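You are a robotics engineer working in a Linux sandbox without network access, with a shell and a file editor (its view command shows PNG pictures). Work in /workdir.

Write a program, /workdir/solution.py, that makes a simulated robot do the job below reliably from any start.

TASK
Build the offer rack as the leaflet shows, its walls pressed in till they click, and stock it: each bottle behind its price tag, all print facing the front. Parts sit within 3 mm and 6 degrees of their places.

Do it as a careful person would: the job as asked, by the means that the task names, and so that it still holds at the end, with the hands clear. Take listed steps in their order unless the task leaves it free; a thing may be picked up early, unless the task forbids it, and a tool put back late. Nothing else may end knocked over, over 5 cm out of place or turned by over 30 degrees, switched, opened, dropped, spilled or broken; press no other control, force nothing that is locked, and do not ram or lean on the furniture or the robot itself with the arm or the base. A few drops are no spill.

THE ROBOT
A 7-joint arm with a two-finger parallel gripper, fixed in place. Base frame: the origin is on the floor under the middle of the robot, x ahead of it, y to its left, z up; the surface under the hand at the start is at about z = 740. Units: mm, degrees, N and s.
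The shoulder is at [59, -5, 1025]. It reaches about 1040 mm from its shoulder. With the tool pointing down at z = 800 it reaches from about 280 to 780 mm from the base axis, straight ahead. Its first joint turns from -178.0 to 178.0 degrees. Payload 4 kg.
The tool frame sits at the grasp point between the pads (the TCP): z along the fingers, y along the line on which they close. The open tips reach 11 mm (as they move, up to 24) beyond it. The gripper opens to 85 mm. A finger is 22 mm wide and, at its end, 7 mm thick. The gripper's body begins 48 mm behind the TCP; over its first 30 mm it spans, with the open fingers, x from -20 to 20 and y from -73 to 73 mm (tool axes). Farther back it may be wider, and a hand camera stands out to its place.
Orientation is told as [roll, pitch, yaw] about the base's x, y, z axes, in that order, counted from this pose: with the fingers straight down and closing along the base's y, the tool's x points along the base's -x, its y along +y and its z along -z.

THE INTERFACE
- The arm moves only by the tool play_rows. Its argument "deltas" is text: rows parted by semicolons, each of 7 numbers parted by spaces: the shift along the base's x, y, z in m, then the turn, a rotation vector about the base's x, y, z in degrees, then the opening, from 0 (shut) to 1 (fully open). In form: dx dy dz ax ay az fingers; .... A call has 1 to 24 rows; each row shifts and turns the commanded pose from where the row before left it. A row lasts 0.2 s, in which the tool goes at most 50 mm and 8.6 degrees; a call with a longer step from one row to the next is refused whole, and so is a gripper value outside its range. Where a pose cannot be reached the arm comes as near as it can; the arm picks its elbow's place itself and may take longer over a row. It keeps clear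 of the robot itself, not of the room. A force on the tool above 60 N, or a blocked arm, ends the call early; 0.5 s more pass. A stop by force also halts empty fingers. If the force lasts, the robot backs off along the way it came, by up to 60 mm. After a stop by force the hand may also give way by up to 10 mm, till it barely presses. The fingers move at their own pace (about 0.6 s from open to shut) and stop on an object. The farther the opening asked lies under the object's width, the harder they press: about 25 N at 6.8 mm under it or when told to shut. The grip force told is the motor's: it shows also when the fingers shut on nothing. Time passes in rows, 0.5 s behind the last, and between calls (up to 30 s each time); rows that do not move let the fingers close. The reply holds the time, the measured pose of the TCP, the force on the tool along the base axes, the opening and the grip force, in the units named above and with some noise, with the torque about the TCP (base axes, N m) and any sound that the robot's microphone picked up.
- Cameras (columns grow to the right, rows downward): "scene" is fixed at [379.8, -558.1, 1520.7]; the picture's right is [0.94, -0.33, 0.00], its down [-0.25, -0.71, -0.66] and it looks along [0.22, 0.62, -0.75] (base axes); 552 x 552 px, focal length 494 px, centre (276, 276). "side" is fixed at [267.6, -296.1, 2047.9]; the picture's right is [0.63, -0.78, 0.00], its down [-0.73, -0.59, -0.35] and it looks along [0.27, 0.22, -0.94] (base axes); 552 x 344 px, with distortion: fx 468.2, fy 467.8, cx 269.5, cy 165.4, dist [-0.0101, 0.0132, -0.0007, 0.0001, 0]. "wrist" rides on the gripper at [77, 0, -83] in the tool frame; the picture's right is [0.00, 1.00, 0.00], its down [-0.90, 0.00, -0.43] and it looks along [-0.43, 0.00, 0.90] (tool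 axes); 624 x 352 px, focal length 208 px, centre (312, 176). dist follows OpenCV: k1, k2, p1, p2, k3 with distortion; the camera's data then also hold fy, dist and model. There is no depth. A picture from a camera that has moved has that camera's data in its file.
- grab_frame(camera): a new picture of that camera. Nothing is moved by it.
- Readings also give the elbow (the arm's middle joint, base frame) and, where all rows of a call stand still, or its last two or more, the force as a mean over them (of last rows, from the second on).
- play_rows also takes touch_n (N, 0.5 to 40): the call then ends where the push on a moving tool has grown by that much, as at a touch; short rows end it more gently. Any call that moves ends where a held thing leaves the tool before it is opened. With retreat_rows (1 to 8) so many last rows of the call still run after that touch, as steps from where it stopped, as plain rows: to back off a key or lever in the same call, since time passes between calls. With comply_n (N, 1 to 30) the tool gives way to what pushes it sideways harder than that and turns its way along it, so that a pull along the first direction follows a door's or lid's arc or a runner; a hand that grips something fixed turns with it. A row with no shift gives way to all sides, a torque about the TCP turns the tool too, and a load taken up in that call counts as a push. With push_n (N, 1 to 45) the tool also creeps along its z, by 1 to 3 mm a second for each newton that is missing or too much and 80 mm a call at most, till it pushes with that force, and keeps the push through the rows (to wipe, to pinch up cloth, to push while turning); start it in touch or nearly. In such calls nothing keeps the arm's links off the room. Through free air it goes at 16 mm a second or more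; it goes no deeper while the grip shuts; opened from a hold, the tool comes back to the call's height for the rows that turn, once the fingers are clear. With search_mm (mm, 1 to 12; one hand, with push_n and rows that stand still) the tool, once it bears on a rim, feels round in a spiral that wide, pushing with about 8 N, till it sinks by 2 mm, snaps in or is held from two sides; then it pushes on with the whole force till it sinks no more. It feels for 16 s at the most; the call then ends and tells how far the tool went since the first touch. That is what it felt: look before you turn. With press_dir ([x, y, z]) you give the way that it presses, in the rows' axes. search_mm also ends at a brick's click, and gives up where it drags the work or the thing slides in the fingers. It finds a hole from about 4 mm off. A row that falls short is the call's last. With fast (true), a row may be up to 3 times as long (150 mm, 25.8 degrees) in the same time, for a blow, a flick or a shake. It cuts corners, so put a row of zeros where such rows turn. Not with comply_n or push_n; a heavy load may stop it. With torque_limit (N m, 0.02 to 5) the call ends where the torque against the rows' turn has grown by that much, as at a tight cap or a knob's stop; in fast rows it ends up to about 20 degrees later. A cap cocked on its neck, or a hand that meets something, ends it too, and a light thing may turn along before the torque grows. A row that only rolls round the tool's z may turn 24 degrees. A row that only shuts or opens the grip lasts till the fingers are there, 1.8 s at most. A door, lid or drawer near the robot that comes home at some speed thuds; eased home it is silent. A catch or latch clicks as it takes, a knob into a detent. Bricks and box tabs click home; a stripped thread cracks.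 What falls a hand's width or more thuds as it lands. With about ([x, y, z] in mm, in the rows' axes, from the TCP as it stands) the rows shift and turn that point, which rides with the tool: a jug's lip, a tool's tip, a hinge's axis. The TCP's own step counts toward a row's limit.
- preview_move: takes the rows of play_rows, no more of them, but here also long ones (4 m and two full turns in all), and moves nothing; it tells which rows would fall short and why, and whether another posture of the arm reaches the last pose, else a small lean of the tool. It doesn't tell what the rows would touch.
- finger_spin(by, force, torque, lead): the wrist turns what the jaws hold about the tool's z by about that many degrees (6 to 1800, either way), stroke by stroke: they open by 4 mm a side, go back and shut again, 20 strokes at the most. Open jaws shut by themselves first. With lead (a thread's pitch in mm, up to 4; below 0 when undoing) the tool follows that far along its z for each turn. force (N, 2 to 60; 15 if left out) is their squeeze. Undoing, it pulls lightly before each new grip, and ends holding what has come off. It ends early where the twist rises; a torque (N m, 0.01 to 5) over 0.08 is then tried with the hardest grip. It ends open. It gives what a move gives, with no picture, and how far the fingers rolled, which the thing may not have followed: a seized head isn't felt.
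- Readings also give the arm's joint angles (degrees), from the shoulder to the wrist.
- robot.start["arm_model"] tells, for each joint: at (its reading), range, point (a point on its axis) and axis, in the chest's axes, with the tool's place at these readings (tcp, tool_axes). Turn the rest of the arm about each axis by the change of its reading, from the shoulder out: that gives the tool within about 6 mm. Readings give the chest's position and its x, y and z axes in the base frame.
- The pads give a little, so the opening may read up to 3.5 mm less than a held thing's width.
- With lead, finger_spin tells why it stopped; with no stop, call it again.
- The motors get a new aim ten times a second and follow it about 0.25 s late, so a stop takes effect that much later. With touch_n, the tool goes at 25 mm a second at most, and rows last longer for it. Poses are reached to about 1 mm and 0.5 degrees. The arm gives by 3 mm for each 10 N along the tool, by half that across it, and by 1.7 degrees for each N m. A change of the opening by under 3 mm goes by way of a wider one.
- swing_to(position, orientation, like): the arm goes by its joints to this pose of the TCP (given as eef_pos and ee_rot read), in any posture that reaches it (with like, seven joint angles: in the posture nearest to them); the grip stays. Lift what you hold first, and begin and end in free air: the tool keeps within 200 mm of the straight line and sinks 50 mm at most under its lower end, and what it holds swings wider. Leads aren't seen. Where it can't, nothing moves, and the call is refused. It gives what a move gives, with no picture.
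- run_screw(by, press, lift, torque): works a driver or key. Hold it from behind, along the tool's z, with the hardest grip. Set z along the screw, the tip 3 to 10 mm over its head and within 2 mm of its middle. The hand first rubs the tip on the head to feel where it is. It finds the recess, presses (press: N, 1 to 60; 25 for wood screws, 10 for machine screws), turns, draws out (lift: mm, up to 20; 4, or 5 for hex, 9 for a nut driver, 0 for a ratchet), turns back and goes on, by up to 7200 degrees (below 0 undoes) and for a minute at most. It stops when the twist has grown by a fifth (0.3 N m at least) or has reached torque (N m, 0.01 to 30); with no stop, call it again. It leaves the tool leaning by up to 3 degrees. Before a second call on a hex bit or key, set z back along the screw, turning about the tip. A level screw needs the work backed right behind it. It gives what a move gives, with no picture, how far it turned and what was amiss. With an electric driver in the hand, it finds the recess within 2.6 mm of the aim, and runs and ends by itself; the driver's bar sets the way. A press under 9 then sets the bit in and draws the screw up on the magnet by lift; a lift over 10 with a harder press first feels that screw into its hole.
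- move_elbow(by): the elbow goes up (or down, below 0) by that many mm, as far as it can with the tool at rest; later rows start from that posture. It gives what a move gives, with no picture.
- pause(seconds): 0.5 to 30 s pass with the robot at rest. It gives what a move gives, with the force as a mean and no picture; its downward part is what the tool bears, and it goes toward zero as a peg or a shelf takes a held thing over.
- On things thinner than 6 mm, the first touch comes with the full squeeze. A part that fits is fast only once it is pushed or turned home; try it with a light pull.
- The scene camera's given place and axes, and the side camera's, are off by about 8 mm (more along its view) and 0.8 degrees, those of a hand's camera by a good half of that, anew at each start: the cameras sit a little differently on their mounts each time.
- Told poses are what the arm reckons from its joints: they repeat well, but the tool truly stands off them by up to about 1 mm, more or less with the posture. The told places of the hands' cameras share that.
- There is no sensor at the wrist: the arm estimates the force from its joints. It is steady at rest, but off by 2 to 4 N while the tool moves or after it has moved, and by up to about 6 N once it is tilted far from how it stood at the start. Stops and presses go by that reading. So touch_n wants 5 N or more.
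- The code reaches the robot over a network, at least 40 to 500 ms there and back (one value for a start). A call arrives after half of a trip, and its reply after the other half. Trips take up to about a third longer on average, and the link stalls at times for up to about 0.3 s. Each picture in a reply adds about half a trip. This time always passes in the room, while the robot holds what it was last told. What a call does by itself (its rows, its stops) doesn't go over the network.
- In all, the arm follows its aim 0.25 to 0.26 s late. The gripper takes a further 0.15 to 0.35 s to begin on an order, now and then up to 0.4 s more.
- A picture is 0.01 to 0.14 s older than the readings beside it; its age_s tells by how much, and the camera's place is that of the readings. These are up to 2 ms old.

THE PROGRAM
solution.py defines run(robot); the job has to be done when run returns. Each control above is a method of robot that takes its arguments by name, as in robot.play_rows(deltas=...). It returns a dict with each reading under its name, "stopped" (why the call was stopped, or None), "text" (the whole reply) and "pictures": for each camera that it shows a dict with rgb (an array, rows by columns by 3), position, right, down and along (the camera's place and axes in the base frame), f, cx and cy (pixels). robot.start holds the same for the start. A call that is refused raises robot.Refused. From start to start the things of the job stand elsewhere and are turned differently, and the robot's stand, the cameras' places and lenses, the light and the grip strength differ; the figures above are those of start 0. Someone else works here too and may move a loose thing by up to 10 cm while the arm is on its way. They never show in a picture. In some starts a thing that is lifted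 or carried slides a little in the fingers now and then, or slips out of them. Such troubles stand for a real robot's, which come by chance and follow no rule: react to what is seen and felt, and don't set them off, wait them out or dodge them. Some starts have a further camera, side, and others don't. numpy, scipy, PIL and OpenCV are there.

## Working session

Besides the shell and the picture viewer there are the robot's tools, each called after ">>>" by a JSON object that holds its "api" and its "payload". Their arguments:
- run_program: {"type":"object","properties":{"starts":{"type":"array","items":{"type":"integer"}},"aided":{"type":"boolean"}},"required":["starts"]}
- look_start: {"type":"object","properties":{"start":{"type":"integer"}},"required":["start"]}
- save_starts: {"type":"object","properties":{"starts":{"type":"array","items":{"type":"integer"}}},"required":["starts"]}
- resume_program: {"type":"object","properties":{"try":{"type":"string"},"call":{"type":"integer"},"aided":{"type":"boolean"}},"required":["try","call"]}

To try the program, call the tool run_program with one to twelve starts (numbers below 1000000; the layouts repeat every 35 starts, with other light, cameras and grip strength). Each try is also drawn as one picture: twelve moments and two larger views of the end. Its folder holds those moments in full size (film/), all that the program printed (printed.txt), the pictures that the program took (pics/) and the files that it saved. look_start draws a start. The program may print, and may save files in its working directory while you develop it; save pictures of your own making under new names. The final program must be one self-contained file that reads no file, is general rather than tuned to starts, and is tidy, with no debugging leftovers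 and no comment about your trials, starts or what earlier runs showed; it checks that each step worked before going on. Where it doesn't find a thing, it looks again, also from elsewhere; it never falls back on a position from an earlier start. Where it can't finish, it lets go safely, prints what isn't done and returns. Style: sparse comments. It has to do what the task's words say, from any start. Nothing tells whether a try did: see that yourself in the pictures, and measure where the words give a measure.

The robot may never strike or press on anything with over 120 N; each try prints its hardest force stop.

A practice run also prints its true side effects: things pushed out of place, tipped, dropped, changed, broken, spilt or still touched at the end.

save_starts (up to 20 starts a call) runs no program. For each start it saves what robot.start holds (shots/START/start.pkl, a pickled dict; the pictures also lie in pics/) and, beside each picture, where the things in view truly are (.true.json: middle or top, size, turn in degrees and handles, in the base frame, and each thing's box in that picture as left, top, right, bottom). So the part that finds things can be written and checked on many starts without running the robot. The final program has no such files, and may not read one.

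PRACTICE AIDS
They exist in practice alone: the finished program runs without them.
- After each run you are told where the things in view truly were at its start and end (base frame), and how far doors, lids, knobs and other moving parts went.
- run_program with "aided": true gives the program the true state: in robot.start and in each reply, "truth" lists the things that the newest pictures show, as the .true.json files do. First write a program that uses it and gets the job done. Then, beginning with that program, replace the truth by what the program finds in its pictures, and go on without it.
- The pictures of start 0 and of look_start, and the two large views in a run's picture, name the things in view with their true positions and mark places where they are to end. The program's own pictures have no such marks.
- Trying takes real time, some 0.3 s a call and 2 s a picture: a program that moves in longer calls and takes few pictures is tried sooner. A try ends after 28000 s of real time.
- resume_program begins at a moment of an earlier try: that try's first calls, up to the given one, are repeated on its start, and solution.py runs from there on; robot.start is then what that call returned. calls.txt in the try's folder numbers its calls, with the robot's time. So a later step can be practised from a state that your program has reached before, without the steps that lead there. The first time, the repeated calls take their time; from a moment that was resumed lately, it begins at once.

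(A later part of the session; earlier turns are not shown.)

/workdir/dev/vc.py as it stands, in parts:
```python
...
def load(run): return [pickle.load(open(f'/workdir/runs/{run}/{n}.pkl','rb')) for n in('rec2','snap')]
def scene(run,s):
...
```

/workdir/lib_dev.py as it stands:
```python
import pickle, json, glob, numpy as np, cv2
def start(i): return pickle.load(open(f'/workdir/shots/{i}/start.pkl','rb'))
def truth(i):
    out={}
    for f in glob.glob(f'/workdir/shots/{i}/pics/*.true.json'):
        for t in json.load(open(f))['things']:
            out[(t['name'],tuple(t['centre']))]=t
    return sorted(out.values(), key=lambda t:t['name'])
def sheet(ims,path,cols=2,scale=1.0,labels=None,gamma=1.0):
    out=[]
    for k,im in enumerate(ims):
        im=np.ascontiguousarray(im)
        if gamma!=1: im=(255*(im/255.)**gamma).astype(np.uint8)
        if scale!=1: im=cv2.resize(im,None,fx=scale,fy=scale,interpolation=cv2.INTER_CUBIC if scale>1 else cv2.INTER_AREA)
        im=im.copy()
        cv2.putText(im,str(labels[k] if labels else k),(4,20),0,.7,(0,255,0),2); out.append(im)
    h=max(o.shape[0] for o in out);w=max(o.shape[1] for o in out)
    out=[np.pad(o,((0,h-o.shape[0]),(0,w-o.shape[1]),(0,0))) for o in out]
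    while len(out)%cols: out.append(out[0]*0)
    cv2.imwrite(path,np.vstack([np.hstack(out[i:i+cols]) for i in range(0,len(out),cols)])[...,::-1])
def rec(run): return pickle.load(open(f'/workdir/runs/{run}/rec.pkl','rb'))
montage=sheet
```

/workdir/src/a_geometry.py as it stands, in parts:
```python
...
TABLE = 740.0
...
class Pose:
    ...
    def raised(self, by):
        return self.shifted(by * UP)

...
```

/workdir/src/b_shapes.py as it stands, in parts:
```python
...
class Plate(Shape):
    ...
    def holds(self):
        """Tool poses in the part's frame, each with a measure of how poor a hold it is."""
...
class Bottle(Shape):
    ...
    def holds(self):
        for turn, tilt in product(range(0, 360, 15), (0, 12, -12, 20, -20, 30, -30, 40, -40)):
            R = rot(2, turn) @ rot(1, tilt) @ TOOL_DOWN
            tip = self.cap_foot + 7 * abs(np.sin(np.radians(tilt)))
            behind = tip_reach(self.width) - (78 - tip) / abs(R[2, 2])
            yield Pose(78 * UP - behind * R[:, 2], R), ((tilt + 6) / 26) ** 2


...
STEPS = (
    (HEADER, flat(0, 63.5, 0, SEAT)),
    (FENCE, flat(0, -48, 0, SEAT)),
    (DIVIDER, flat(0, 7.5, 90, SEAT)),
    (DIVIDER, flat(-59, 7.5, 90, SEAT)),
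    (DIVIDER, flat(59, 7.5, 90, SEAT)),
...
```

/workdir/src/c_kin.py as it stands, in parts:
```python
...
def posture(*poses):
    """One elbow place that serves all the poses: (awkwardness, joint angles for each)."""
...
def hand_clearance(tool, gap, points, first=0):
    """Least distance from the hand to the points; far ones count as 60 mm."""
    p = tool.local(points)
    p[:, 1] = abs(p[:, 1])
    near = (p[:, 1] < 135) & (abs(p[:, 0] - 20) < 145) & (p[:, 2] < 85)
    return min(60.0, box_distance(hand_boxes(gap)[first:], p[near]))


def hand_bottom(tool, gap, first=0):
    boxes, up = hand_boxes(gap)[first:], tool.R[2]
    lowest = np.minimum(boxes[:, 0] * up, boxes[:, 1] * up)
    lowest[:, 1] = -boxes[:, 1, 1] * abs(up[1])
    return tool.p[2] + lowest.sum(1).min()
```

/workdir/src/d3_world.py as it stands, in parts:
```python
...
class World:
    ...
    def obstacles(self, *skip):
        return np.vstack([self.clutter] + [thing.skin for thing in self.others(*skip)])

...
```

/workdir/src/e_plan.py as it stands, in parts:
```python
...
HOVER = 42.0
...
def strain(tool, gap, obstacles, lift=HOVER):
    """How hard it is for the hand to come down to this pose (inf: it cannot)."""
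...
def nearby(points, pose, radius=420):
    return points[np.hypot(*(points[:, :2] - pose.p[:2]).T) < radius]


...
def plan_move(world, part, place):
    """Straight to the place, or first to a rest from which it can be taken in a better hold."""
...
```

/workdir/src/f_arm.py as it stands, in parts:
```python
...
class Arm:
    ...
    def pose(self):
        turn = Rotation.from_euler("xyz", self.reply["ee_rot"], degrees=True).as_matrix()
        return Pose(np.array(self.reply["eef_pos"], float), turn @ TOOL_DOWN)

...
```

```bash
cd /workdir; cat src/d3_world.py; cat dev/spy.py dev/vc.py
```

```text
# ---------------------------------------------------------------- what stands where

CELL = 6.0
GROUND = np.dstack([*np.mgrid[200:1250:CELL, -650:900:CELL], np.full((175, 259), TABLE)])
STOCK = ((HEADER, 1), (LUTEIN, 2), (IRON, 2), (FENCE, 1), (DIVIDER, 3), (LUTEIN_TAG, 1), (IRON_TAG, 1))
SURE, LIKELY, PRESENT = 0.55, 0.38, 0.3


def table_top(views):
    """The table, and which cells of the ground it covers."""
    wood = np.zeros(GROUND.shape[:2])
    for view in views:
        row, column, clear = view.index(*view.project(GROUND))
        wood += clear * view.odds[WOOD, row, column]
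    wood = cv2.morphologyEx(np.uint8(wood > 0.8), cv2.MORPH_OPEN, np.ones((3, 3)))
    _, pieces, stats, _ = cv2.connectedComponentsWithStats(wood)
    outline = cv2.convexHull(cv2.findNonZero(np.uint8(pieces == 1 + stats[1:, cv2.CC_STAT_AREA].argmax())))
    outline = cv2.approxPolyDP(outline, 1, True)
    table = Thing(Table(GROUND[outline[:, 0, 1], outline[:, 0, 0]]), HERE)
    return table, cv2.fillConvexPoly(np.zeros_like(wood), outline, 1) > 0


def sightings(shape, backdrops, table, limit):
    """Points over the table where several views show the shape's colour and nothing known has it."""
    heights = np.array([5, 17, 30, 45, 62, 82, 104.0])
    points = GROUND[table] + heights[:, None, None] * UP
    votes, seen = np.zeros((2, *points.shape[:2]))
    for backdrop in backdrops:
        view = backdrop.view
        known = backdrop.known[shape.colour]
        colour = view.odds[shape.colour] * ~known
        pixels, depth = view.project(points)
        row, column, clear = view.index(pixels, depth)
        clear &= (backdrop.depth[row // 2, column // 2] > depth - 3) & ~known[row, column]
        votes += clear * cv2.dilate(colour, np.ones((5, 5)))[row, column]
        seen += clear
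    votes /= seen + 1.5
    best, level = np.zeros((2, *table.shape))
    best[table], level[table] = votes.max(0), heights[votes.argmax(0)]
    own, wide = (cv2.GaussianBlur(best, (0, 0), shape.radius / CELL * share) for share in (0.25, 1.0))
    best = (best > 0.42) * (1 + best + own - wide)
    while best.any() and limit:
        cell = np.unravel_index(best.argmax(), best.shape)
        yield GROUND[cell] + level[cell] * UP
        best[np.linalg.norm(GROUND - GROUND[cell], axis=2) < 0.55 * shape.radius + 12] = 0
        limit -= 1


def scatter(shape, point, rest, number):
    """Random poses that put a patch of the shape's colour at the point, or over it if it is to rest so."""
    points, _, paints = shape.patches
    if rest:
        R = rot(2, RANDOM.uniform(0, 360, number)) @ rest.R
    else:
        R = Rotation.from_quat(RANDOM.normal(size=(number, 4))).as_matrix()
    p = point - np.einsum("nij,nj->ni", R, RANDOM.choice(points[paints == shape.colour], number))
    if rest:
        p[:, 2] = rest.p[2]
    return Pose(p, R)


def clutter(backdrops, known, table):
    """The height to which each cell is taken by something unknown."""
    known = cKDTree(known)
    maps = []
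    for backdrop in backdrops:
        odds = backdrop.view.odds[:, ::2, ::2]
        free = odds[WOOD] + odds[FLOOR] + (backdrop.paint > WOOD) * np.take_along_axis(odds, backdrop.paint[None], 0)[0]
        rim = cv2.morphologyEx(np.uint8(backdrop.paint + 1), cv2.MORPH_GRADIENT, np.ones((3, 3))) > 0
        maps.append((cv2.erode(free, np.ones((2, 2))), rim))
    height = np.zeros(table.shape)
    for z in range(4, 290, 12):
        cells = cv2.dilate(np.uint8(height >= z - 24), np.ones((3, 3))).astype(bool) & table if z > 24 else table
        points = GROUND[cells] + z * UP
        taken, seen = np.zeros((2, len(points)))
        for backdrop, (free, rim) in zip(backdrops, maps):
            pixels, depth = backdrop.view.project(points)
            row, column, clear = backdrop.view.index(pixels, depth)
            at = row // 2, column // 2
            clear &= (backdrop.depth[at] > depth + 2) & ~rim[at]
            taken += clear * (1 - free[at])
            seen += clear
        taken = taken > 0.62 * seen + 0.6
        taken[taken] = known.query(points[taken], distance_upper_bound=11)[0] > 11
        height[cells] = np.where(taken, z + 8, height[cells])
    return height


class World:
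    def __init__(self):
        self.things, self.plinth = [], None
        self.tint = self.mount = self.table = self.top = None
        self.clutter = np.zeros((1, 3))
        self.room = np.zeros(GROUND.shape[:2])

    @property
    def seated(self):
        return [thing for thing in self.things if thing.place]

    @property
    def loose(self):
        return [thing for thing in self.things if not thing.place and thing.shape not in (PLINTH, LEAFLET)]

    def part_at(self, place):
        return next((thing for thing in self.seated if np.linalg.norm(thing.place.p - place.p) < 8), None)

    def place_near(self, thing, distance, angle):
        """The open place that this thing stands at, to within so many mm and degrees, or None."""
        for shape, place in STEPS:
            if shape is thing.shape and self.part_at(place) in (None, thing):
                for way in ways(shape, place):
                    if thing.pose.near(self.plinth.pose @ way, distance, angle):
                        return way
        return None

    def over_rack(self, point, margin=0):
        return box_distance_each(self.plinth.pose.local(point[None]))[0] <= margin

    def others(self, *skip):
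        return [thing for thing in self.things if thing not in skip]

    def scene(self, *skip):
        return [self.table, *self.others(*skip)]

    def backdrops(self, views, *skip):
        return [Backdrop(view, self.scene(*skip)) for view in views]

    def obstacles(self, *skip):
        return np.vstack([self.clutter] + [thing.skin for thing in self.others(*skip)])

    def bare_table(self, margin):
        """Points of the table that lie this far from its edge and from anything unknown."""
        return GROUND[::2, ::2][self.room[::2, ::2] > margin][:, :2]

    def in_working_space(self, point):
        """It lies over the table, or between the table and the robot."""
        corners = np.vstack([self.table.shape.corners[:, :2], SHOULDER[:2]])
        return cv2.pointPolygonTest(cv2.convexHull(corners.astype(np.float32)), point[:2].tolist(), False) > 0

    def move_rack(self, pose):
        motion = pose @ self.plinth.pose.inverse()
        for thing in self.seated:
            thing.pose = motion @ thing.pose
        self.plinth.pose = pose

    def view(self, picture, tool, gap):
        view = View(picture, tool, gap, self.tint, self.mount)
        self.tint = view.tint
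        return view

    # ------------------------------------------------------------ finding

    def supports(self, point):
        """The levels on which something seen at this point may rest."""
        levels = [TABLE]
        for thing in self.things:
            if thing is self.plinth and self.over_rack(point, 15):
                levels += [TABLE + PLINTH_TOP, TABLE + SEAT]
            elif isinstance(thing.shape, Bottle) and thing.upright and np.hypot(*(thing.pose.p - point)[:2]) < 70:
                levels += [thing.pose.p[2] + Bottle.height]
        return levels

    def find(self, shape, views, guesses=(), levels=None):
        """The likeliest further thing of this shape in the views, or None. One that has stayed put is favoured."""
        backdrops = self.backdrops(views)
        sure, thing = self.best_fit(shape, backdrops, guesses, LEVEL)
        sure += 0.15 * (sure > LIKELY)
        if sure < 0.75:
            points = list(sightings(shape, backdrops, self.top, 20))
            starts = [scatter(shape, point, rest.raised(level), 1500 if shape.radius > 100 else 500)
                      for point in points for rest, level in product(shape.rests(), levels or self.supports(point))]
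            sure, thing = max((sure, thing), self.best_fit(shape, backdrops, starts, LEVEL), key=lambda fit: fit[0])
        if sure < SURE and not levels:
            starts = [scatter(shape, point, None, 3000) for point in points] + ([thing.pose] if thing else [])
            sure_askew, askew = self.best_fit(shape, backdrops, starts, FREE)
            if sure_askew > sure + 0.08:
                sure, thing = sure_askew, askew
        return thing if sure > LIKELY else None

    def best_fit(self, shape, backdrops, starts, freedom):
        middle, views = shape.height / 2 * UP, [backdrop.view for backdrop in backdrops]
        freedom = freedom * np.repeat([max(shape.radius / 60, 0.6), 1], 3)
        rough = [search(shape.patches, backdrops, start, freedom, (7, 4), middle) for start in starts]
        rough = [Thing(shape, pose, askew=freedom.all()) for score, pose in rough if score > 0]
        rough.sort(key=lambda thing: -quality(backdrops, thing))
        fits, tried = [(0, None)], []
        for thing in rough:
            if len(tried) < 10 and not any(thing.pose.near(other, 8, 20) for other in tried):
                tried.append(thing.pose)
                spreads = (6, 4, 3, 2, 1.2) if freedom.all() else (3, 1.5)
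                thing.pose = search(shape.patches, backdrops, thing.pose, freedom, spreads, middle)[1]
                refine(views, [thing], self.scene(), 4 * freedom)
                if self.could_be(thing):
                    fits.append((quality(backdrops, thing), thing))
        return max(fits, key=lambda fit: fit[0])

    def could_be(self, thing, *skip):
        """It rests on something and reaches into nothing."""
        skin, table = thing.skin, self.table.shape
        gaps = {other: other.shape.distance(other.pose.local(skin)).min() for other in self.others(*skip)}
        if gaps.get(self.plinth, 1) < 0:
            gaps[self.plinth] = min(gaps[self.plinth] + FOOT, 0)
        gaps[self.table] = thing.pose.apply(thing.shape.corners)[:, 2].min() - TABLE
        rests = self.plinth not in gaps or any(gap < 7 for other, gap in gaps.items() if other.shape not in (LEAFLET, HEADER))
        return rests and min(gaps.values()) > -6 and table.distance(np.r_[thing.middle[:2], TABLE - 10]) < -6

    def find_plinth(self, views, seated):
        """The plinth's pose, or None. While it is bare, only its pockets tell the front."""
        shape = Rack(seated) if seated else PLINTH
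        found = self.find(shape, views, [self.plinth.pose] if self.plinth else [], [TABLE])
        if found is None or seated:
            return found and found.pose
        ways = [Thing(PLINTH, found.pose @ flat(0, 0, turn, 0)) for turn in (0, 90, 180, 270)]
        for way in ways:
            refine(views, [way], self.scene(), 4 * LEVEL)
        backdrops = self.backdrops(views)
        return max(ways, key=lambda way: pocket_contrast(backdrops, way)).pose

    def find_all(self, views):
        """Find everything anew; returns the shapes of which one is missing."""
        before, seated, self.things = self.things, self.seated, []
        self.table, self.top = table_top(views)
        leaflets = [thing.pose for thing in before if thing.shape is LEAFLET]
        self.things += filter(None, [self.find(LEAFLET, views, leaflets, [TABLE])])
        pose = self.find_plinth(views, seated)
        if pose is None:
            self.things = before
            return [PLINTH]
        self.plinth = self.plinth or Thing(PLINTH, pose)
        self.things += [self.plinth, *seated]
        self.move_rack(pose)
        if self.mount is None:
            self.calibrate(views)
        self.track_rack(views)
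        self.things = self.others(*(thing for thing in seated if self.absent(views, thing)))
        rack = [self.plinth, *self.seated]
        self.things += filter(None, [self.find(LEAFLET, views, leaflets, [TABLE])])
        missing = []
        for shape, number in STOCK:
            guesses = [thing.pose for thing in before if thing.shape is shape and thing not in rack and not thing.askew]
            for _ in range(number - sum(thing.shape is shape for thing in rack)):
                thing = self.find(shape, views, guesses)
                if thing:
                    self.things.append(thing)
                else:
                    missing.append(shape)
        for thing in self.others(*rack):
            refine(views, [thing], self.scene(thing), 3 * thing.freedom)
            self.turn_by_label(views, thing)
        height = clutter(self.backdrops(views), np.vstack([thing.skin for thing in self.things]), self.top)
        self.clutter = np.vstack([GROUND[0, :1], *(GROUND[height > z] + (z + 4) * UP for z in range(4, 290, 12))])
        self.room = CELL * cv2.distanceTransform(np.uint8(self.top & (height == 0)), cv2.DIST_L2, 5)
        return missing

    def calibrate(self, views):
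        """Solve for the camera's seat on its mount together with the plinth's pose."""
        mount, plinth = np.zeros(6), self.plinth
        if self.mount:
            mount = HERE.step_to(self.mount)
        for reach in (9, 7, 5, 4, 3, 2, 2):
            rows = []
            for view in views:
                outline = Outline(Backdrop(view, self.scene(plinth)), plinth)
                if len(outline.points):
                    by_camera = -outline.leverage(view.camera.p) @ np.kron(np.eye(2), view.camera.R)
                    rows.append(np.c_[by_camera, outline.leverage(plinth.middle), np.transpose(outline.match(reach))])
            rows = np.vstack(rows)
            spread = np.r_[3, 3, 6, 0.5, 0.5, 0.5, 10 * LEVEL]
            step = solve(rows[:, :12], rows[:, 12], rows[:, 13], spread, reach / 4, np.r_[mount, np.zeros(6)])
            mount += step[:6]
            self.mount = HERE.stepped(mount)
            self.move_rack(about(plinth.middle, step[6:]) @ plinth.pose)
            for view in views:
                view.remount(self.mount)

    # ------------------------------------------------------------ keeping track

    def track_rack(self, views):
        """Follow the rack through a small shift; False if it is not there."""
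        plinth, before = self.plinth, self.plinth.pose
        rack = [plinth] + [thing for thing in self.seated if thing.shape.clicks]
        refine(views, rack, self.scene(*rack), 3 * LEVEL, (6, 3.5, 2, 2))
        for thing in self.seated:
            if thing not in rack:
                thing.pose = plinth.pose @ before.inverse() @ thing.pose
        return quality(self.backdrops(views, *rack), Thing(Rack(rack[1:]), plinth.pose)) > PRESENT

    def refit(self, backdrops, thing, trial):
        """The trial thing moved to its best fit close by, and the quality of that."""
        shape, spreads = trial.shape, (3, 3, 2, 2, 1.5, 1) if trial.askew else (3, 2, 2, 1.2)
        _, trial.pose = search(shape.patches, backdrops, trial.pose, trial.freedom, spreads, shape.height / 2 * UP)
        refine([backdrop.view for backdrop in backdrops], [trial], self.scene(thing), 3 * trial.freedom)
        if isinstance(shape, Bottle):
            trial.pose = trial.pose @ flat(0, 0, (trial.pose.inverse() @ thing.pose).yaw, 0)
        return quality(backdrops, trial), trial

    def track(self, views, thing):
        """Follow a loose thing through a small shift; False if it is not there."""
        shape, backdrops = thing.shape, self.backdrops(views, thing)
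        poses = [thing.pose]
        if isinstance(shape, Plate) and not thing.place:
            if self.place_near(thing, 5, 10):
                poses.append(thing.pose.raised(FOOT))
            if shape.panel:
                poses.append(thing.pose @ HALF_TURN)
        sure, fit = max((self.refit(backdrops, thing, replace(thing, pose=pose)) for pose in poses), key=lambda fit: fit[0])
        if sure < SURE + 0.05:
            sure_askew, askew = self.refit(backdrops, thing, replace(fit, askew=True))
            if sure_askew > sure + 0.1 and not askew.pose.near(fit.pose, 4, 5) and self.could_be(askew, thing):
                sure, fit = sure_askew, askew
        there = sure > (PRESENT if self.over_rack(thing.middle) else LIKELY)
        if there:
            thing.pose, thing.askew = fit.pose, fit.askew
        return there

    def turn_by_label(self, views, thing):
        """Take a standing bottle's turn from its label; False if too little of that is seen to be sure."""
        if not (isinstance(thing.shape, Bottle) and thing.upright):
            return True
        turn, fit = read_label(self.backdrops(views, thing), thing, 0.2 * self.over_rack(thing.middle))
        if fit > LIKELY:
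            thing.pose = thing.pose @ flat(0, 0, turn, 0)
        return fit > SURE

    def tally(self, views, thing):
        """The shares of the thing's surface that are in sight, that show its paint and that show wood."""
        return sum(backdrop.tally(thing) for backdrop in self.backdrops(views, thing)) / thing.shape.area

    def absent(self, views, thing):
        """A bottle of the rack does not show where it should."""
        seen, right, _ = self.tally(views, thing)
        return isinstance(thing.shape, Bottle) and right < 0.3 * (seen - 0.05)

    def vanished(self, views, *skip):
        """The things in whose place the views show bare table."""
        tallies = {thing: self.tally(views, thing) for thing in self.others(*skip)}
        return [thing for thing, (seen, _, wood) in tallies.items() if wood > 0.6 * seen + 0.08 and not self.track(views, thing)]


import pickle, time, traceback
KIND={'rack plinth':PLINTH,'red header board':HEADER,'blue front fence':FENCE,'grey divider':DIVIDER,'brown price tag':IRON_TAG,'purple price tag':LUTEIN_TAG,'small iron bottle':IRON,'small lutein bottle':LUTEIN,'leaflet':LEAFLET}
REC=[];LAST={'truth':[]};LOG=open('log.txt','w')
def say(*a): print(*a,file=LOG,flush=True)
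def tpose(t):
    p=flat(*t['centre'][:2],t['yaw']+(90 if 'div' in t['name'] else 0),t['centre'][2]-t['size'][2]/2)
    return p@flat(0,-96.5,0,0) if t['name']=='leaflet' else p
def err(th):
    c=[t for t in LAST['truth'] if KIND.get(t['name']) is th.shape]
    t=min(c,key=lambda t:np.linalg.norm(t['centre']-th.middle),default=None)
    if t is None: return f'{th.shape.name} unseen'
    if th.shape is LEAFLET: return f'leaflet {(th.pose.p-tpose(t).p).round().tolist()}'
    tilt=np.degrees(np.arccos(np.clip(th.pose.R[2,2],-1,1)))
    return f"{th.shape.name} at {th.middle.round().astype(int).tolist()} e{(th.middle-t['centre']).round(1).tolist()} yaw {wrap(th.pose.yaw-tpose(t).yaw,th.shape.period):.1f} tilt {tilt:.0f}/{t['tilt']}{' askew' if th.askew else ''}"
class Spy:
    def __init__(s,r): s.r=r;s.start=r.start;s.Refused=r.Refused;REC.append(('start',{k:v for k,v in r.start.items() if k!='pictures'}))
    def __getattr__(s,n):
        def f(**k):
            try: r=getattr(s.r,n)(**k)
            except s.r.Refused as e: say(f'{len(REC)} {n} REFUSED {e}');REC.append((n,str(e)));raise
            keep={a:b for a,b in r.items() if a!='pictures'}
            if n=='grab_frame':
                LAST['truth']=r.get('truth',[]);pic=dict(r['pictures']['wrist']);pic['rgb']=cv2.imencode('.png',np.asarray(pic['rgb']))[1];keep['pictures']={'wrist':pic}
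                say(len(REC),'PIC')
            elif 't' in r:
                who='<'.join(fr.name for fr in traceback.extract_stack()[::-1][2:7] if fr.name not in('slide','still','w'))
                say(f"{len(REC)} t{r['t']} {who} { {a:b for a,b in k.items() if a not in('deltas','position','orientation','like','press_dir')} or ''} {r['eef_pos']} {r['ee_rot']} F{r['force']} g{r['finger_gap']}/{r['grasp_force']} q{np.round(r['joint angles']).astype(int).tolist()} {r.get('heard','')} {(r['stopped'] or '').replace('; the commanded pose is now the measured one','').replace('the force on the tool changed by as much as was asked','touch')[:200]}")
            REC.append((n,keep))
            return r
        return f
def hook(cls,name,after):
    orig=getattr(cls,name)
    def w(s,*a,**k):
        try: r=orig(s,*a,**k)
        except Mishap as e: say('# MISHAP in',name,e);raise
        except Exception: say('# ERROR',traceback.format_exc());raise
        after(s,r,*a);return r
    setattr(cls,name,w)
def off(w,th):
    ds=[(w.plinth.pose@way).inverse()@th.pose for sh,pl in STEPS if sh is th.shape for way in ways(sh,pl)]
    d=min(ds,key=lambda d:np.linalg.norm(d.p)+abs(d.yaw)/100);return f'off {d.p.round(1).tolist()} {d.yaw:.1f}'
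def true_offs(T):
    pl=next((tpose(t) for t in T if t['name']=='rack plinth'),None);out=[]
    for sh,place in STEPS if pl else ():
        c=[((pl@place).inverse()@tpose(t),t) for t in T if KIND.get(t['name']) is sh]
        d,t=min(c,key=lambda d:np.linalg.norm(d[0].p),default=(None,None))
        out.append(d and (d.p,wrap(d.yaw,sh.period),t['tilt']))
    return out
def after_accept(s,r,part,n):
    if s.world.over_rack(part.middle):
        k=min(range(11),key=lambda k:np.linalg.norm((s.world.plinth.pose@STEPS[k][1]).p-part.pose.p));t=(true_offs(LAST['truth']) or [None]*11)[k]
        say('# ACCEPT',k,n,bool(r),off(s.world,part),'true',t and (t[0].round(1).tolist(),round(t[1]),t[2]))
hook(Job,'confirm',lambda s,r,v,th:say('# confirm',len(v),err(th)))
hook(Job,'examine',lambda s,r,th,near:say('# examined',len(r),err(th)))
hook(Job,'accept',after_accept)
hook(Job,'take',lambda s,r,th,pick,v:say('# took',th.shape.name,f'cost {pick.cost:.1f} gap {pick.gap:.0f} foot {pick.by_foot} tipped {pick.entry is not pick.closing}'))
hook(Job,'advance',lambda s,r,*a:None)
hook(Job,'recover',lambda s,r:None)
hook(World,'find_all',lambda s,r,v:say('# found',len(v),'missing',[x.name for x in r],*['\n#   '+err(t) for t in s.things if not t.place]))
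hook(World,'turn_by_label',lambda s,r,v,th:r or say('# label unread',len(v)))
SNAP=[]
def snap(kind,job_or_world,views,thing):
    w=getattr(job_or_world,'world',job_or_world);P=lambda p:p and (p.p,p.R)
    SNAP.append(dict(kind=kind,call=len(REC),views=[(v.number,P(v.tool),v.gap) for v in views],thing=w.things.index(thing) if thing in w.things else None,
        held=w.things.index(JOB[0].arm.part) if JOB[0].arm.part in w.things else None,
        things=[(t.shape.name,P(t.pose),P(t.place),t.askew) for t in w.things],table=w.table and w.table.shape.corners[:len(w.table.shape.corners)//2]+0.5*UP,top=w.top,mount=P(w.mount),tint=w.tint,clutter=w.clutter.astype('f4'),room=w.room.astype('f4')))
JOB=[]
def before(cls,name,f):
    orig=getattr(cls,name)
    def w(s,*a,**k): f(s,*a);return orig(s,*a,**k)
    setattr(cls,name,w)
before(Job,'confirm',lambda s,v,th:snap('confirm',s,v,th))
before(World,'find_all',lambda s,v:snap('survey',s,v,None))
hook(Job,'look',lambda s,r:setattr(r,'number',len(REC)-1))
def run(robot):
    t0=time.time();job=Job(Spy(robot));JOB.append(job)
    try: job.run()
    except Exception as e: print('ERR',repr(e)[:300],[f.name for f in traceback.extract_tb(e.__traceback__)])
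    try:
        job.look();o=true_offs(LAST['truth'])
        print('offs',' '.join('?' if t is None else f'{np.linalg.norm(t[0]):.1f}/{t[1]:.0f}' for t in o[5:]),'walls',round(max([np.linalg.norm(t[0]) for t in o[:5] if t],default=-1),1),end=' ')
    except Exception as e: print(repr(e))
    pickle.dump(REC,open('rec2.pkl','wb'));pickle.dump(SNAP,open('snap.pkl','wb'))
    print('real',round(time.time()-t0),'cpu',round(time.process_time()),'pics',sum(n=='grab_frame' for n,_ in REC))
"""Loads the present sources and the snapshots of a dev run."""
import sys,os,time,functools; sys.path.insert(0,'/workdir')
from lib_dev import *
for n in('a_geometry','b_shapes','c_kin','d1_view','d2_fit','d3_world','e_plan','f_arm','g_job'):
    f=f'/workdir/src/{n}.py';exec(compile(open(f).read(),f,'exec'))
np.set_printoptions(suppress=True,linewidth=170,precision=2)
KIND={'rack plinth':PLINTH,'red header board':HEADER,'blue front fence':FENCE,'grey divider':DIVIDER,'brown price tag':IRON_TAG,'purple price tag':LUTEIN_TAG,'small iron bottle':IRON,'small lutein bottle':LUTEIN,'leaflet':LEAFLET}
NAMED={s.name:s for s in KIND.values()}
def tpose(t):
    p=flat(*t['centre'][:2],t['yaw']+(90 if 'div' in t['name'] else 0),t['centre'][2]-t['size'][2]/2)
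    return p@flat(0,-96.5,0,0) if t['name']=='leaflet' else p
@functools.lru_cache(2)
def load(run): return [pickle.load(open(f'/workdir/runs/{run}/{n}.pkl','rb')) for n in('rec2','snap')]
def scene(run,s):
    REC=load(run)[0];P=lambda p:p and Pose(*p);w=World()
    w.things=[Thing(NAMED[n],P(p),P(pl),a) for n,p,pl,a in s['things']]
    w.plinth=next((t for t in w.things if t.shape is PLINTH),None)
    if s['table'] is not None: w.table=Thing(Table(s['table']),HERE)
    w.top,w.mount,w.tint,w.clutter,w.room=s['top'],P(s['mount']),s['tint'],s['clutter'],s['room']
    views=[]
    for k,tool,gap in s['views']:
        r=REC[k][1];pic=r['pictures']['wrist'];v=w.view(dict(pic,rgb=cv2.imdecode(pic['rgb'],1)),P(tool),gap);v.truth=r.get('truth',[]);views.append(v)
    pick=lambda k:None if k is None else w.things[k]
    return w,views,pick(s['thing']),pick(s['held'])
def at(run,call): return scene(run,next(s for s in load(run)[1] if s['call']>=call))
def true_of(views,th):
    c=[t for v in views[::-1] for t in v.truth if KIND.get(t['name']) is th.shape]
    return min(c,key=lambda t:np.linalg.norm(t['centre']-th.middle),default=None)
def err(views,th):
    t=true_of(views,th)
    if t is None: return 'unseen'
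    tilt=np.degrees(np.arccos(np.clip(th.pose.R[2,2],-1,1)))
    return f"{th.shape.name[:9]} e{(th.middle-t['centre']).round(1).tolist()} yaw {wrap(th.pose.yaw-tpose(t).yaw,th.shape.period):.1f} tilt {tilt:.0f}/{t['tilt']}{' askew' if th.askew else ''}"
COL=np.array([(200,160,110),(70,35,10),(255,255,255),(230,20,20),(80,200,255),(70,70,80),(150,50,230),(255,230,0),(0,200,0),(0,0,0)],'u1')
def overlay(V,things,extra=None):
    d,p,o=V.render(things);im=(255*(V.rgb/255)**.7).astype('u1');o2=np.kron(o,np.ones((2,2),'i1'))
    im[cv2.morphologyEx((o2+1).astype('u1'),cv2.MORPH_GRADIENT,np.ones((2,2)))>0]=(0,255,0)
    if extra is not None:
        u,z=V.project(extra);r,c,ok=V.index(u,z);im[r[ok],c[ok]]=(255,0,255)
    return im
def paints(V): return COL[V.odds.argmax(0)]
def show(ims,cols=2,scale=1.0):
    if os.path.exists('/tmp/a.png'): os.remove('/tmp/a.png')
    montage(ims,'/tmp/a.png',cols,scale)
```

```bash
cd /workdir; grep -n '^#' runs/013_start105/log.txt | grep -v '#   ' | tail -60 | cut -c1-170; cat dev/fake.py
```

```text
821:# took lutein bottle cost 0.0 gap 60 foot False tipped False
823:# MISHAP in advance the lutein bottle slipped out of the fingers
839:# found 6 missing [] 
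851:# confirm 2 lutein bottle at [427, -130, 764] e[0.6, -0.2, -0.5] yaw 179.7 tilt 90/90
852:# examined 2 lutein bottle at [427, -130, 764] e[0.6, -0.2, -0.5] yaw 179.7 tilt 90/90
853:# MISHAP in advance the lutein bottle cannot be reached
867:# found 6 missing [] 
877:# confirm 2 lutein bottle at [794, -232, 764] e[-0.2, -0.8, -0.5] yaw -179.4 tilt 90/90
878:# examined 2 lutein bottle at [794, -232, 764] e[-0.2, -0.8, -0.5] yaw -179.4 tilt 90/90
879:# MISHAP in advance the lutein bottle cannot be reached
893:# found 6 missing [] 
903:# confirm 2 lutein bottle at [794, -232, 764] e[-0.1, -0.6, -0.5] yaw -179.8 tilt 90/90
904:# examined 2 lutein bottle at [794, -232, 764] e[-0.1, -0.6, -0.5] yaw -179.8 tilt 90/90
905:# MISHAP in advance the lutein bottle cannot be reached
919:# found 6 missing [] 
929:# confirm 2 lutein bottle at [794, -231, 764] e[-0.1, -0.5, -0.5] yaw -179.2 tilt 90/90
930:# examined 2 lutein bottle at [794, -231, 764] e[-0.1, -0.5, -0.5] yaw -179.2 tilt 90/90
931:# MISHAP in advance the lutein bottle cannot be reached
945:# found 6 missing [] 
959:# confirm 2 iron price tag at [553, -1, 758] e[112.2, -75.7, -12.0] yaw 180.0 tilt 0/0
960:# examined 2 iron price tag at [553, -1, 758] e[112.2, -75.7, -12.0] yaw 180.0 tilt 0/0
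961:# ACCEPT 0 1 False off [54.3, 126.6, -11.3] 180.0 true ([-1.0, -0.5, 0.0], 0, 0)
962:# MISHAP in advance the iron price tag cannot be reached
976:# label unread 6
977:# found 6 missing [] 
995:# confirm 2 iron price tag at [556, -11, 764] e[115.4, -85.8, -5.9] yaw -1.0 tilt 42/0 askew
996:# examined 2 iron price tag at [556, -11, 764] e[115.4, -85.8, -5.9] yaw -1.0 tilt 42/0 askew
997:# ACCEPT 9 1 False off [68.9, 148.4, -0.2] -1.1 true ([145.2, -79.0, -39.5], -153, 90)
998:# MISHAP in advance the iron price tag cannot be reached
1012:# label unread 6
1013:# label unread 6
1014:# found 6 missing [] 
1027:# MISHAP in confirm the plinth is not where it was
1028:# MISHAP in examine the plinth is not where it was
1029:# MISHAP in advance the plinth is not where it was
1043:# label unread 7
1044:# found 7 missing ['iron bottle', 'lutein price tag'] 
1063:# label unread 13
1064:# found 13 missing ['iron bottle'] 
1079:# confirm 2 iron price tag at [891, -161, 794] e[450.1, -235.6, 24.2] yaw 31.3 tilt 163/0 askew
1080:# examined 2 iron price tag at [891, -161, 794] e[450.1, -235.6, 24.2] yaw 31.3 tilt 163/0 askew
1081:# MISHAP in advance the iron price tag cannot be reached
1096:# label unread 7
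1097:# found 7 missing ['iron bottle', 'lutein price tag', 'iron price tag'] 
1115:# label unread 13
1116:# found 13 missing ['iron bottle', 'lutein price tag', 'iron price tag'] 
1123:# MISHAP in advance no iron price tag was found
1137:# label unread 7
1138:# found 7 missing ['iron bottle', 'lutein price tag', 'iron price tag'] 
1156:# label unread 13
1157:# found 13 missing ['iron bottle', 'lutein price tag', 'iron price tag'] 
1164:# MISHAP in advance no iron price tag was found
1178:# label unread 7
1179:# found 7 missing ['iron bottle', 'iron price tag'] 
1198:# label unread 13
1199:# found 13 missing ['iron bottle', 'lutein price tag', 'iron price tag'] 
1206:# MISHAP in advance no iron price tag was found
1220:# found 7 missing ['iron bottle', 'iron bottle', 'lutein price tag', 'iron price tag'] 
1237:# ERROR Traceback (most recent call last):
1261:# ERROR Traceback (most recent call last):
"""Kinematic stand-in: runs Job over the saved layouts without the simulator."""
import sys,time,pickle,traceback; sys.path.insert(0,'/workdir')
import lib_dev
for n in('a_geometry','b_shapes','c_kin','d1_view','d2_fit','d3_world','e_plan','f_arm','g_job'):
    f=f'/workdir/src/{n}.py';exec(compile(open(f).read(),f,'exec'))
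KIND={'rack plinth':PLINTH,'red header board':HEADER,'blue front fence':FENCE,'grey divider':DIVIDER,'brown price tag':IRON_TAG,'purple price tag':LUTEIN_TAG,'small iron bottle':IRON,'small lutein bottle':LUTEIN,'leaflet':LEAFLET}
def tpose(t):
    p=flat(*t['centre'][:2],t['yaw']+(90 if 'div' in t['name'] else 0),TABLE)
    return p@flat(0,-96.5,0,0) if t['name']=='leaflet' else p
Real=World
class World(Real):
    def load(s,T):
        s.things=[Thing(KIND[t['name']],tpose(t)) for t in T if t['name'] in KIND and not(t['name']=='leaflet' and t['centre'][1]<-300)]
        s.plinth=next(t for t in s.things if t.shape is PLINTH);s.x0=min(t.pose.p[0] for t in s.things)-40;s.y0=s.plinth.pose.p[1]
        s.table=Thing(Table(np.array([(s.x0+a,s.y0+b,TABLE) for a in(0,620) for b in(-400,400)])),HERE)
    def bare_table(s,m):
        g=np.mgrid[300:900:12,-300:700:12].reshape(2,-1).T
        return g[(g[:,0]>s.x0+m)&(g[:,0]<s.x0+430-m)&(abs(g[:,1]-s.y0)<350-m)]
    def view(s,*a): return None
    def find_all(s,views):
        if not s.things: s.load(s.T)
        return []
    def calibrate(s,views): pass
    def vanished(s,*a): return []
    def track(s,*a): return True
    track_rack=turn_by_label=track
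class Robot:
    class Refused(Exception): pass
    def __init__(s,st):
        s.start=st;s.q=np.array(st['joint angles'],float);s.pose=Arm(s).pose;s.gap=85;s.t=0;s.pics=0;s.bad=0
    def rep(s):
        return {'eef_pos':s.pose.p,'ee_rot':Rotation.from_matrix(s.pose.R@TOOL_DOWN).as_euler('xyz',degrees=True),'joint angles':s.q,'finger_gap':max(s.gap,s.job.arm.width or 0),'stopped':None,'force':[0,0,0],'heard':'snap'}
    def play_rows(s,deltas,**k):
        for r in deltas.split(';'):
            v=np.array(r.split(),float);s.pose=s.pose.stepped(np.r_[v[:3]*1000,v[3:6]]);s.gap=v[6]*85;s.t+=.2
            if not np.isfinite(postures(s.pose)[1].min()): s.bad+=1
            else: s.q=nearest_posture(s.pose,s.q)
        s.t+=.8
        return s.rep()
    def swing_to(s,position,orientation,like):
        s.pose=Pose(np.array(position),Rotation.from_euler('xyz',orientation,degrees=True).as_matrix()@TOOL_DOWN);s.t+=1+abs(np.array(like)-s.q).max()/20;s.q=np.array(like)
        return s.rep()
    def grab_frame(s,camera): s.pics+=1;return {'pictures':{'wrist':None}}
def make(i):
    r=Robot(lib_dev.start(i));job=r.job=Job(r);job.world.T=lib_dev.truth(i);arm=job.arm;job.notes=[]
    oa=arm.approach
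    arm.approach=lambda goal,stages,force,away=UP: oa(goal,[max(d,0) for d in stages],force,away)
    arm.holding=lambda w: True
    ot,os_,ov=job.take,job.stand,job.views_from
    def take(part,pick,views):
        if pick.cost>4: job.notes.append(f'{part.shape.name[:6]} pick {pick.cost:.0f}')
        if len(views)<2: job.notes.append(f'{part.shape.name[:6]} views {len(views)}')
        ot(part,pick,views)
    def stand(*a): job.notes.append('stand '+arm.part.shape.name[:6]);os_(*a)
    otr=job.travel
    def travel(*a):
        try: otr(*a)
        except Mishap as e: job.notes.append(f'[{e} {traceback.extract_stack()[-2].name}]');raise
    job.take,job.stand,job.travel=take,stand,travel
    return job,r
if __name__=='__main__':
    for i in map(int,sys.argv[1:]) if sys.argv[1:] else range(35):
        job,r=make(i);t0=time.time()
        try: job.run()
        except Exception as e: traceback.print_exc()
        print(i,'seated',len(job.world.seated),'t',round(r.t),'pics',r.pics,'bad',r.bad,'cpu',round(time.time()-t0),job.notes,flush=True)
```

```bash
cd /workdir/dev; cat v9.py vb.py; (OMP_NUM_THREADS=1 python3 v9.py 0 > /tmp/v9_0.txt 2>&1 &) ; (OMP_NUM_THREADS=1 python3 v9.py 1 > /tmp/v9_1.txt 2>&1 &); sleep 200; cat /tmp/v9_0.txt /tmp/v9_1.txt
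```

```text
from vb import *
ims=[]
for run in RUNS[int(sys.argv[1])::2]:
    R=rec(run);w=World();Q=[];w.note=lambda s,q,t:Q.append(f"{s.name[:3]}{q:.2f}");t0=time.time()
    Vs=[wview(w,R[k]) for k in (1,0,2,3,4,5)];miss=w.find_all(Vs)
    print(run,f'{time.time()-t0:.1f}s',[s.name for s in miss],HERE.step_to(w.mount)-CAL[run],' '.join(Q),compare(w,alltruth(R[:6])),len(w.clutter),flush=True)
    ims+=[overlay(Vs[k],w.things,w.clutter) for k in (0,4)]
montage(ims[:12],f'/tmp/a{sys.argv[1]}.png',3,.9)
import sys,os,time; sys.path.insert(0,'/workdir')
from lib_dev import *
for n in('a_geometry','b_shapes','c_kin','e_plan','d1_view','d2_fit','d3_world'):
    f=f'/workdir/src/{n}.py'
    if os.path.exists(f): exec(compile(open(f).read(),f,'exec'))
np.set_printoptions(suppress=True,linewidth=170,precision=2)
KIND={'rack plinth':PLINTH,'red header board':HEADER,'blue front fence':FENCE,'grey divider':DIVIDER,'brown price tag':IRON_TAG,'purple price tag':LUTEIN_TAG,'small iron bottle':IRON,'small lutein bottle':LUTEIN,'leaflet':LEAFLET}
def tpose(t):
    p=flat(*t['centre'][:2],t['yaw']+(90 if 'div' in t['name'] else 0),round(t['centre'][2]-t['size'][2]/2+.4))
    return p@flat(0,-96.5,0,0) if t['name']=='leaflet' else p
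CAL=pickle.load(open('/workdir/dev/cal.pkl','rb'))
RUNS=list(CAL)
def mkview(v,run,tint=None,cal=True): return View(v['pic'],Pose(*v['tool']),v['gap'],tint,HERE.stepped(CAL[run]) if cal else None)
def tthings(v): return [Thing(KIND[t['name']],tpose(t)) for t in v['truth'] if t['name'] in KIND and t['tilt']<3]
COL=np.array([(200,160,110),(70,35,10),(255,255,255),(230,20,20),(80,200,255),(70,70,80),(150,50,230),(255,230,0),(0,200,0),(0,0,0)],'u1')

def wview(w,v): return w.view(v['pic'],Pose(*v['tool']),v['gap'])
def alltruth(vs):
    out={}
    for v in vs:
        for t in v['truth']:
            if t['name'] in KIND and not any(k[0]==t['name'] and np.hypot(k[1]-t['centre'][0],k[2]-t['centre'][1])<15 for k in out): out[(t['name'],*t['centre'][:2])]=t
    return list(out.values())
def overlay(V,things,extra=None):
    d,p,o=V.render(things);im=(255*(V.rgb/255)**.6).astype('u1');o2=np.kron(o,np.ones((2,2),'i1'))
    im[cv2.morphologyEx((o2+1).astype('u1'),cv2.MORPH_GRADIENT,np.ones((2,2)))>0]=(0,255,0)
    if extra is not None:
        u,z=V.project(extra);r,c,ok=V.index(u,z);im[r[ok],c[ok]]=(255,0,255)
    return im
def compare(w,T):
    out=[]
    for t in T:
        s=KIND[t['name']];c=[x for x in w.things if x.shape is s]
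        x=min(c,key=lambda x:np.linalg.norm(x.middle-t['centre']),default=None)
        if x is None: out.append(f"{t['name']} NONE");continue
        if s is LEAFLET: e=np.linalg.norm(x.pose.p-tpose(t).p)
        else: e=np.linalg.norm(x.middle-t['centre'])
        tilt=np.degrees(np.arccos(np.clip(x.pose.R[2,2],-1,1)));dy=wrap(x.pose.yaw-tpose(t).yaw,s.period if t['tilt']<5 else 180)
        if e>4.5 or abs(dy)>6 or abs(tilt-t['tilt'])>4: out.append(f"{t['name']} e{e:.0f} yaw{dy:.0f} tilt{tilt:.0f}/{t['tilt']}")
    return out
010_start101 11.8s [] [ 0.12 -0.2   0.02 -0.   -0.02 -0.  ]  [] 10911
010_start103 15.2s [] [ 3.6   3.07  3.48  1.16 -0.5  -0.36]  ['small iron bottle e5 yaw122 tilt0/0', 'small iron bottle e6 yaw119 tilt0/0', 'small lutein bottle e6 yaw-154 tilt0/0', 'small lutein bottle e7 yaw122 tilt0/0', 'grey divider e6 yaw1 tilt0/0', 'grey divider e8 yaw-5 tilt0/0'] 11973
010_start105 10.9s [] [-0.33 -0.05 -0.19 -0.01  0.03 -0.02]  [] 7467
010_start107 11.7s [] [ 0.38  0.48  0.46  0.06 -0.02 -0.01]  [] 11498
010_start109 10.8s [] [-0.21 -0.53 -0.05 -0.06  0.03 -0.01]  [] 12140
010_start111 10.7s [] [ 0.71  1.18  0.4   0.15 -0.06 -0.01]  ['small lutein bottle e1 yaw-41 tilt0/0'] 12812
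009_start0 10.5s [] [-1.07 -0.24  0.11 -0.04  0.11  0.03]  [] 7206
009_start24 10.4s [] [ 0.76  0.84  0.01  0.08 -0.1  -0.04]  [] 11683
010_start102 11.4s [] [-0.47  0.52  0.47  0.07  0.05 -0.02]  [] 11482
010_start104 10.9s [] [-0.39  0.13  0.49 -0.01  0.06 -0.04]  [] 13544
010_start106 11.2s [] [ 0.23 -0.37 -0.15 -0.01 -0.02  0.05]  ['purple price tag e1 yaw-180 tilt0/0'] 14208
010_start108 11.3s [] [-0.61  0.03  0.32 -0.    0.07 -0.02]  [] 12090
010_start110 11.2s [] [-0.05 -0.07  0.84  0.09 -0.03 -0.01]  [] 8118
010_start112 11.3s [] [-0.09 -1.31  0.33 -0.1  -0.03  0.  ]  ['small lutein bottle e2 yaw-95 tilt0/0'] 11676
009_start19 9.7s [] [-0.56  0.17  0.17  0.06  0.05  0.02]  [] 12976
```

```bash
cd /workdir; sed -n '845,856p;872,880p' runs/013_start105/log.txt | cut -c1-200; cd dev; cat > w3.py <<'E'
exec(open('vc.py').read())
run='013_start105'
for s in load(run)[1]:
    if s['kind']=='confirm' and 640<s['call']<700:
        w,views,th,held=scene(run,s)
        print(s['call'],th.shape.name,th.middle,th.pose.R[:,2],th.askew)
        obs=w.obstacles(th);near=nearby(obs,th.pose)
        rows=[]
        for hold,c in holds(th.shape):
            tool=th.pose@hold
            rows.append((strain(tool,60,near),posture(tool,tool.raised(HOVER))[0],hand_bottom(tool,60)-TABLE,hand_bottom(tool,60,3)-TABLE,hand_clearance(tool,60,near),tool.R[2,2],c))
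        rows.sort(key=lambda r:(r[0],r[5]))
        print(np.array(rows[:5]))
        print(plan_move(w,th,STEPS[9][1]).cost)
E
python3 w3.py
```

```text
642 t1366.2 go<travel<travel<views_from  [570.8, -120.0, 823.3] [17.6, -4.3, 86.4] F[1.3, 3.4, 0.8] g84.7/0.1 q[-13, 55, 1, 64, -2, 80, -78]  
643 PIC
644 t1368.3 go<travel<travel<views_from  [570.8, -119.5, 1014.6] [17.4, -4.2, 86.5] F[-0.2, 3.2, -0.1] g84.7/0.1 q[-13, 46, 3, 44, -3, 107, -78]  
645 t1373.0 swing<travel<travel<views_from<examine  [407.7, -9.4, 976.1] [0.1, -0.2, 177.0] F[-0.2, 2.4, -0.4] g84.7/0.1 q[-4, 10, -3, 109, 1, 61, -2]  
646 t1374.3 go<travel<travel<views_from  [407.3, -9.9, 861.9] [0.1, -0.3, 176.9] F[-0.6, 1.4, 1.1] g84.7/0.0 q[-2, 21, 0, 120, 0, 39, -1]  
647 PIC
# confirm 2 lutein bottle at [427, -130, 764] e[0.6, -0.2, -0.5] yaw 179.7 tilt 90/90
# examined 2 lutein bottle at [427, -130, 764] e[0.6, -0.2, -0.5] yaw 179.7 tilt 90/90
# MISHAP in advance the lutein bottle cannot be reached
648 t1376.2 withdraw<recover<complete  [407.5, -9.5, 887.2] [0.1, 0.0, 176.9] F[-1.2, 2.9, -1.1] g84.7/0.1 q[-2, 18, 0, 118, 0, 44, -1]  
649 t1384.5 swing<travel<travel<views_from<survey  [430.2, 131.6, 1060.3] [0.0, -0.1, -11.0] F[-0.1, 1.8, -1.3] g84.7/0.0 q[19, 12, -1, 91, 0, 78, 149]  
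650 PIC
661 t1412.4 swing<travel<travel<views_from<examine  [675.6, -201.3, 862.3] [-0.1, 0.0, 87.0] F[-0.1, 2.7, 0.2] g84.7/0.0 q[-18, 55, 2, 52, -2, 73, -74]  
662 PIC
663 t1415.0 swing<travel<travel<views_from<examine  [829.5, -122.0, 908.5] [-11.8, 18.4, 130.3] F[-1.8, 2.1, -0.1] g84.7/0.2 q[-8, 58, -1, 42, 5, 59, -42]  
664 t1416.0 go<travel<travel<views_from  [828.4, -122.3, 870.9] [-11.9, 18.4, 130.2] F[-1.9, 2.7, 0.9] g84.7/0.1 q[-8, 59, -1, 46, 5, 53, -42]  
665 PIC
# confirm 2 lutein bottle at [794, -232, 764] e[-0.2, -0.8, -0.5] yaw -179.4 tilt 90/90
# examined 2 lutein bottle at [794, -232, 764] e[-0.2, -0.8, -0.5] yaw -179.4 tilt 90/90
# MISHAP in advance the lutein bottle cannot be reached
666 t1417.8 withdraw<recover<complete  [828.3, -122.2, 896.1] [-11.9, 18.4, 130.3] F[-1.6, 1.6, -1.9] g84.7/0.1 q[-8, 58, -1, 44, 5, 56, -42]  
648 lutein bottle [ 426.12 -130.85  764.5 ] [-0.96 -0.29  0.  ] False
[[  inf   inf 13.03 41.98 31.56 -0.64  1.71]
 [  inf   inf  8.4   8.4  31.56 -0.64  3.13]
 [  inf  1.88  2.29 34.95 36.54 -0.62  1.71]
 [  inf   inf  2.29 34.95 26.71 -0.62  1.71]
 [  inf  0.34  2.29  4.55 36.54 -0.62  3.13]]
inf
666 lutein bottle [ 794.03 -232.25  764.5 ] [0.43 0.9  0.  ] False
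[[  inf   inf 13.03 41.98  0.   -0.64  1.71]
 [  inf   inf  8.4   8.4   0.   -0.64  3.13]
 [  inf   inf  2.29 34.95  1.37 -0.62  1.71]
 [  inf   inf  2.29 34.95  0.   -0.62  1.71]
 [  inf   inf  2.29  4.55  0.   -0.62  3.13]]
inf
684 lutein bottle [ 794.13 -232.47  764.5 ] [0.43 0.9  0.  ] False
[[  inf   inf 13.03 41.98  0.   -0.64  1.71]
 [  inf   inf  8.4   8.4   0.   -0.64  3.13]
 [  inf   inf  2.29 34.95  1.5  -0.62  1.71]
 [  inf   inf  2.29 34.95  0.   -0.62  1.71]
 [  inf   inf  2.29  4.55  0.   -0.62  3.13]]
inf
```

```bash
cd /workdir; cat dev/slips.py; for r in runs/013_*; do echo $r; grep -n -B4 'slipped out' $r/log.txt | grep -v 'MISHAP in [^a]' | sed 's/ F\[[^]]*\]//; s/ q\[[^]]*\]//' | cut -c1-210 | grep -v '^--'; done | head -90
```

```text
import sys,re,glob
for d in sys.argv[1:]:
    L=open(d+'/log.txt').read().split('\n')
    rows=[]
    for l in L:
        m=re.match(r'([\d.]+) (\w+) (\S+) (\{.*?\}) \[(.*?)\] \[(.*?)\] F\[(.*?)\] g([\d.]+)/([\d.]+) q\[.*?\] ?(.*)',l)
        if m: rows.append((float(m[1]),m[2],m[3],[float(v) for v in m[5].split(',')],float(m[8]),float(m[9]),m[10]))
    held=None;n=0;total=0
    for k,r in enumerate(rows):
        if 'close_on' in r[2] and r[5]>8 and r[4]>1.2 and held is None: held=k;n+=1
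        elif held is not None and 'let_go' in r[2]: total+=r[0]-rows[held][0];held=None
        elif held is not None and (r[4]<1.2 or r[4]<rows[held][4]-6):
            print(d,'carry',n,'gap',rows[held][4],'force',rows[held][5])
            for q in rows[held:k+1]: print('    ',round(q[0]-rows[held][0],1),q[1],q[2][:26],[round(a-b) for a,b in zip(q[3],rows[held][3])],q[4],q[5],q[6][:60])
            held=None
    print(d,'carries',n,'time',round(total),'force',[r[5] for r in rows if 'close_on' in r[2] and r[5]>8][:1])
runs/013_start101
runs/013_start102
runs/013_start103
runs/013_start104
172-124 t261.7 grip<take<advance  [517.4, 506.6, 787.8] [-0.1, -7.8, -15.5] g10.9/0.0  
173-125 t262.9 grip<take<advance  [517.4, 506.6, 787.7] [-0.1, -7.8, -15.5] g3.8/35.7  
174-# took divider cost 0.1 gap 22 foot False tipped False
175-126 t264.4 withdraw<advance<complete  [517.3, 506.6, 829.9] [-0.1, -7.8, -15.5] g0.0/32.4  
176:# MISHAP in advance the divider slipped out of the fingers
runs/013_start105
220-156 t318.8 grip<take<advance  [521.2, 182.6, 788.2] [0.0, -8.2, -177.4] g11.2/0.0  
221-157 t320.0 grip<take<advance  [522.0, 183.1, 788.3] [0.0, -8.2, -177.4] g4.1/33.1  
222-# took divider cost 0.0 gap 22 foot False tipped False
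223-158 t321.3 withdraw<advance<complete  [521.9, 183.0, 830.1] [0.0, -8.2, -177.4] g0.0/28.1  
224:# MISHAP in advance the divider slipped out of the fingers
668-# took lutein bottle cost 0.0 gap 60 foot False tipped False
669-504 t1045.4 withdraw<advance<complete  [553.8, -114.7, 871.3] [-0.3, -30.1, 149.9] g38.1/37.2  
670-505 t1046.9 go<travel<travel<carry_to  [516.7, -106.3, 984.7] [-0.2, -30.2, 149.9] g38.1/36.5  
671-506 t1050.2 swing<travel<travel<carry_to<advance  [478.6, -116.1, 951.6] [0.0, -30.0, -146.7] g0.0/29.3 thud the held thing left the tool
672:# MISHAP in advance the lutein bottle slipped out of the fingers
819-623 t1318.3 grip<take<advance  [553.8, -113.9, 829.4] [-0.2, -30.1, 150.0] g47.3/0.1  
820-624 t1319.9 grip<take<advance  [554.0, -114.1, 829.8] [-0.3, -30.1, 150.2] g38.1/36.9  
821-# took lutein bottle cost 0.0 gap 60 foot False tipped False
822-625 t1322.1 withdraw<advance<complete  [553.9, -113.7, 871.2] [-0.2, -30.0, 150.1] g0.0/28.8  stopped in row 4: the held thing left the tool
823:# MISHAP in advance the lutein bottle slipped out of the fingers
runs/013_start106
```

```bash
cd /workdir; ls runs | tr '\n' ' '; echo; ls runs/012_start4 runs/013_start105; for r in runs/01[12]_* runs/00[6-9]_*; do grep -c 'slipped' $r/printed.txt | tr '\n' ' '; done; echo; grep -n -A12 'slipped' runs/012_start4/log.txt | cut -c1-200 | head -40
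```

```text
002_start1 004_start0 005_start0 006_start0 007_start0 008_start2 008_start21 008_start26 008_start27 008_start3 008_start7 009_start0 009_start19 009_start24 010_start101 010_start102 010_start103 010_start104 010_start105 010_start106 010_start107 010_start108 010_start109 010_start110 010_start111 010_start112 011_start13 011_start2 011_start23 011_start31 011_start4 011_start5 011_start6 011_start9 012_start16 012_start23 012_start31 012_start33 012_start4 012_start6 013_start101 013_start102 013_start103 013_start104 013_start105 013_start106 
runs/012_start4:
calls.txt
film
film.png
log.txt
pics
printed.txt
solution.py

runs/013_start105:
calls.txt
film
film.png
log.txt
pics
printed.txt
rec2.pkl
snap.pkl
solution.py
0 0 0 0 0 0 0 0 0 2 0 0 2 0 0 0 0 0 0 0 0 0 0 1 0 
```

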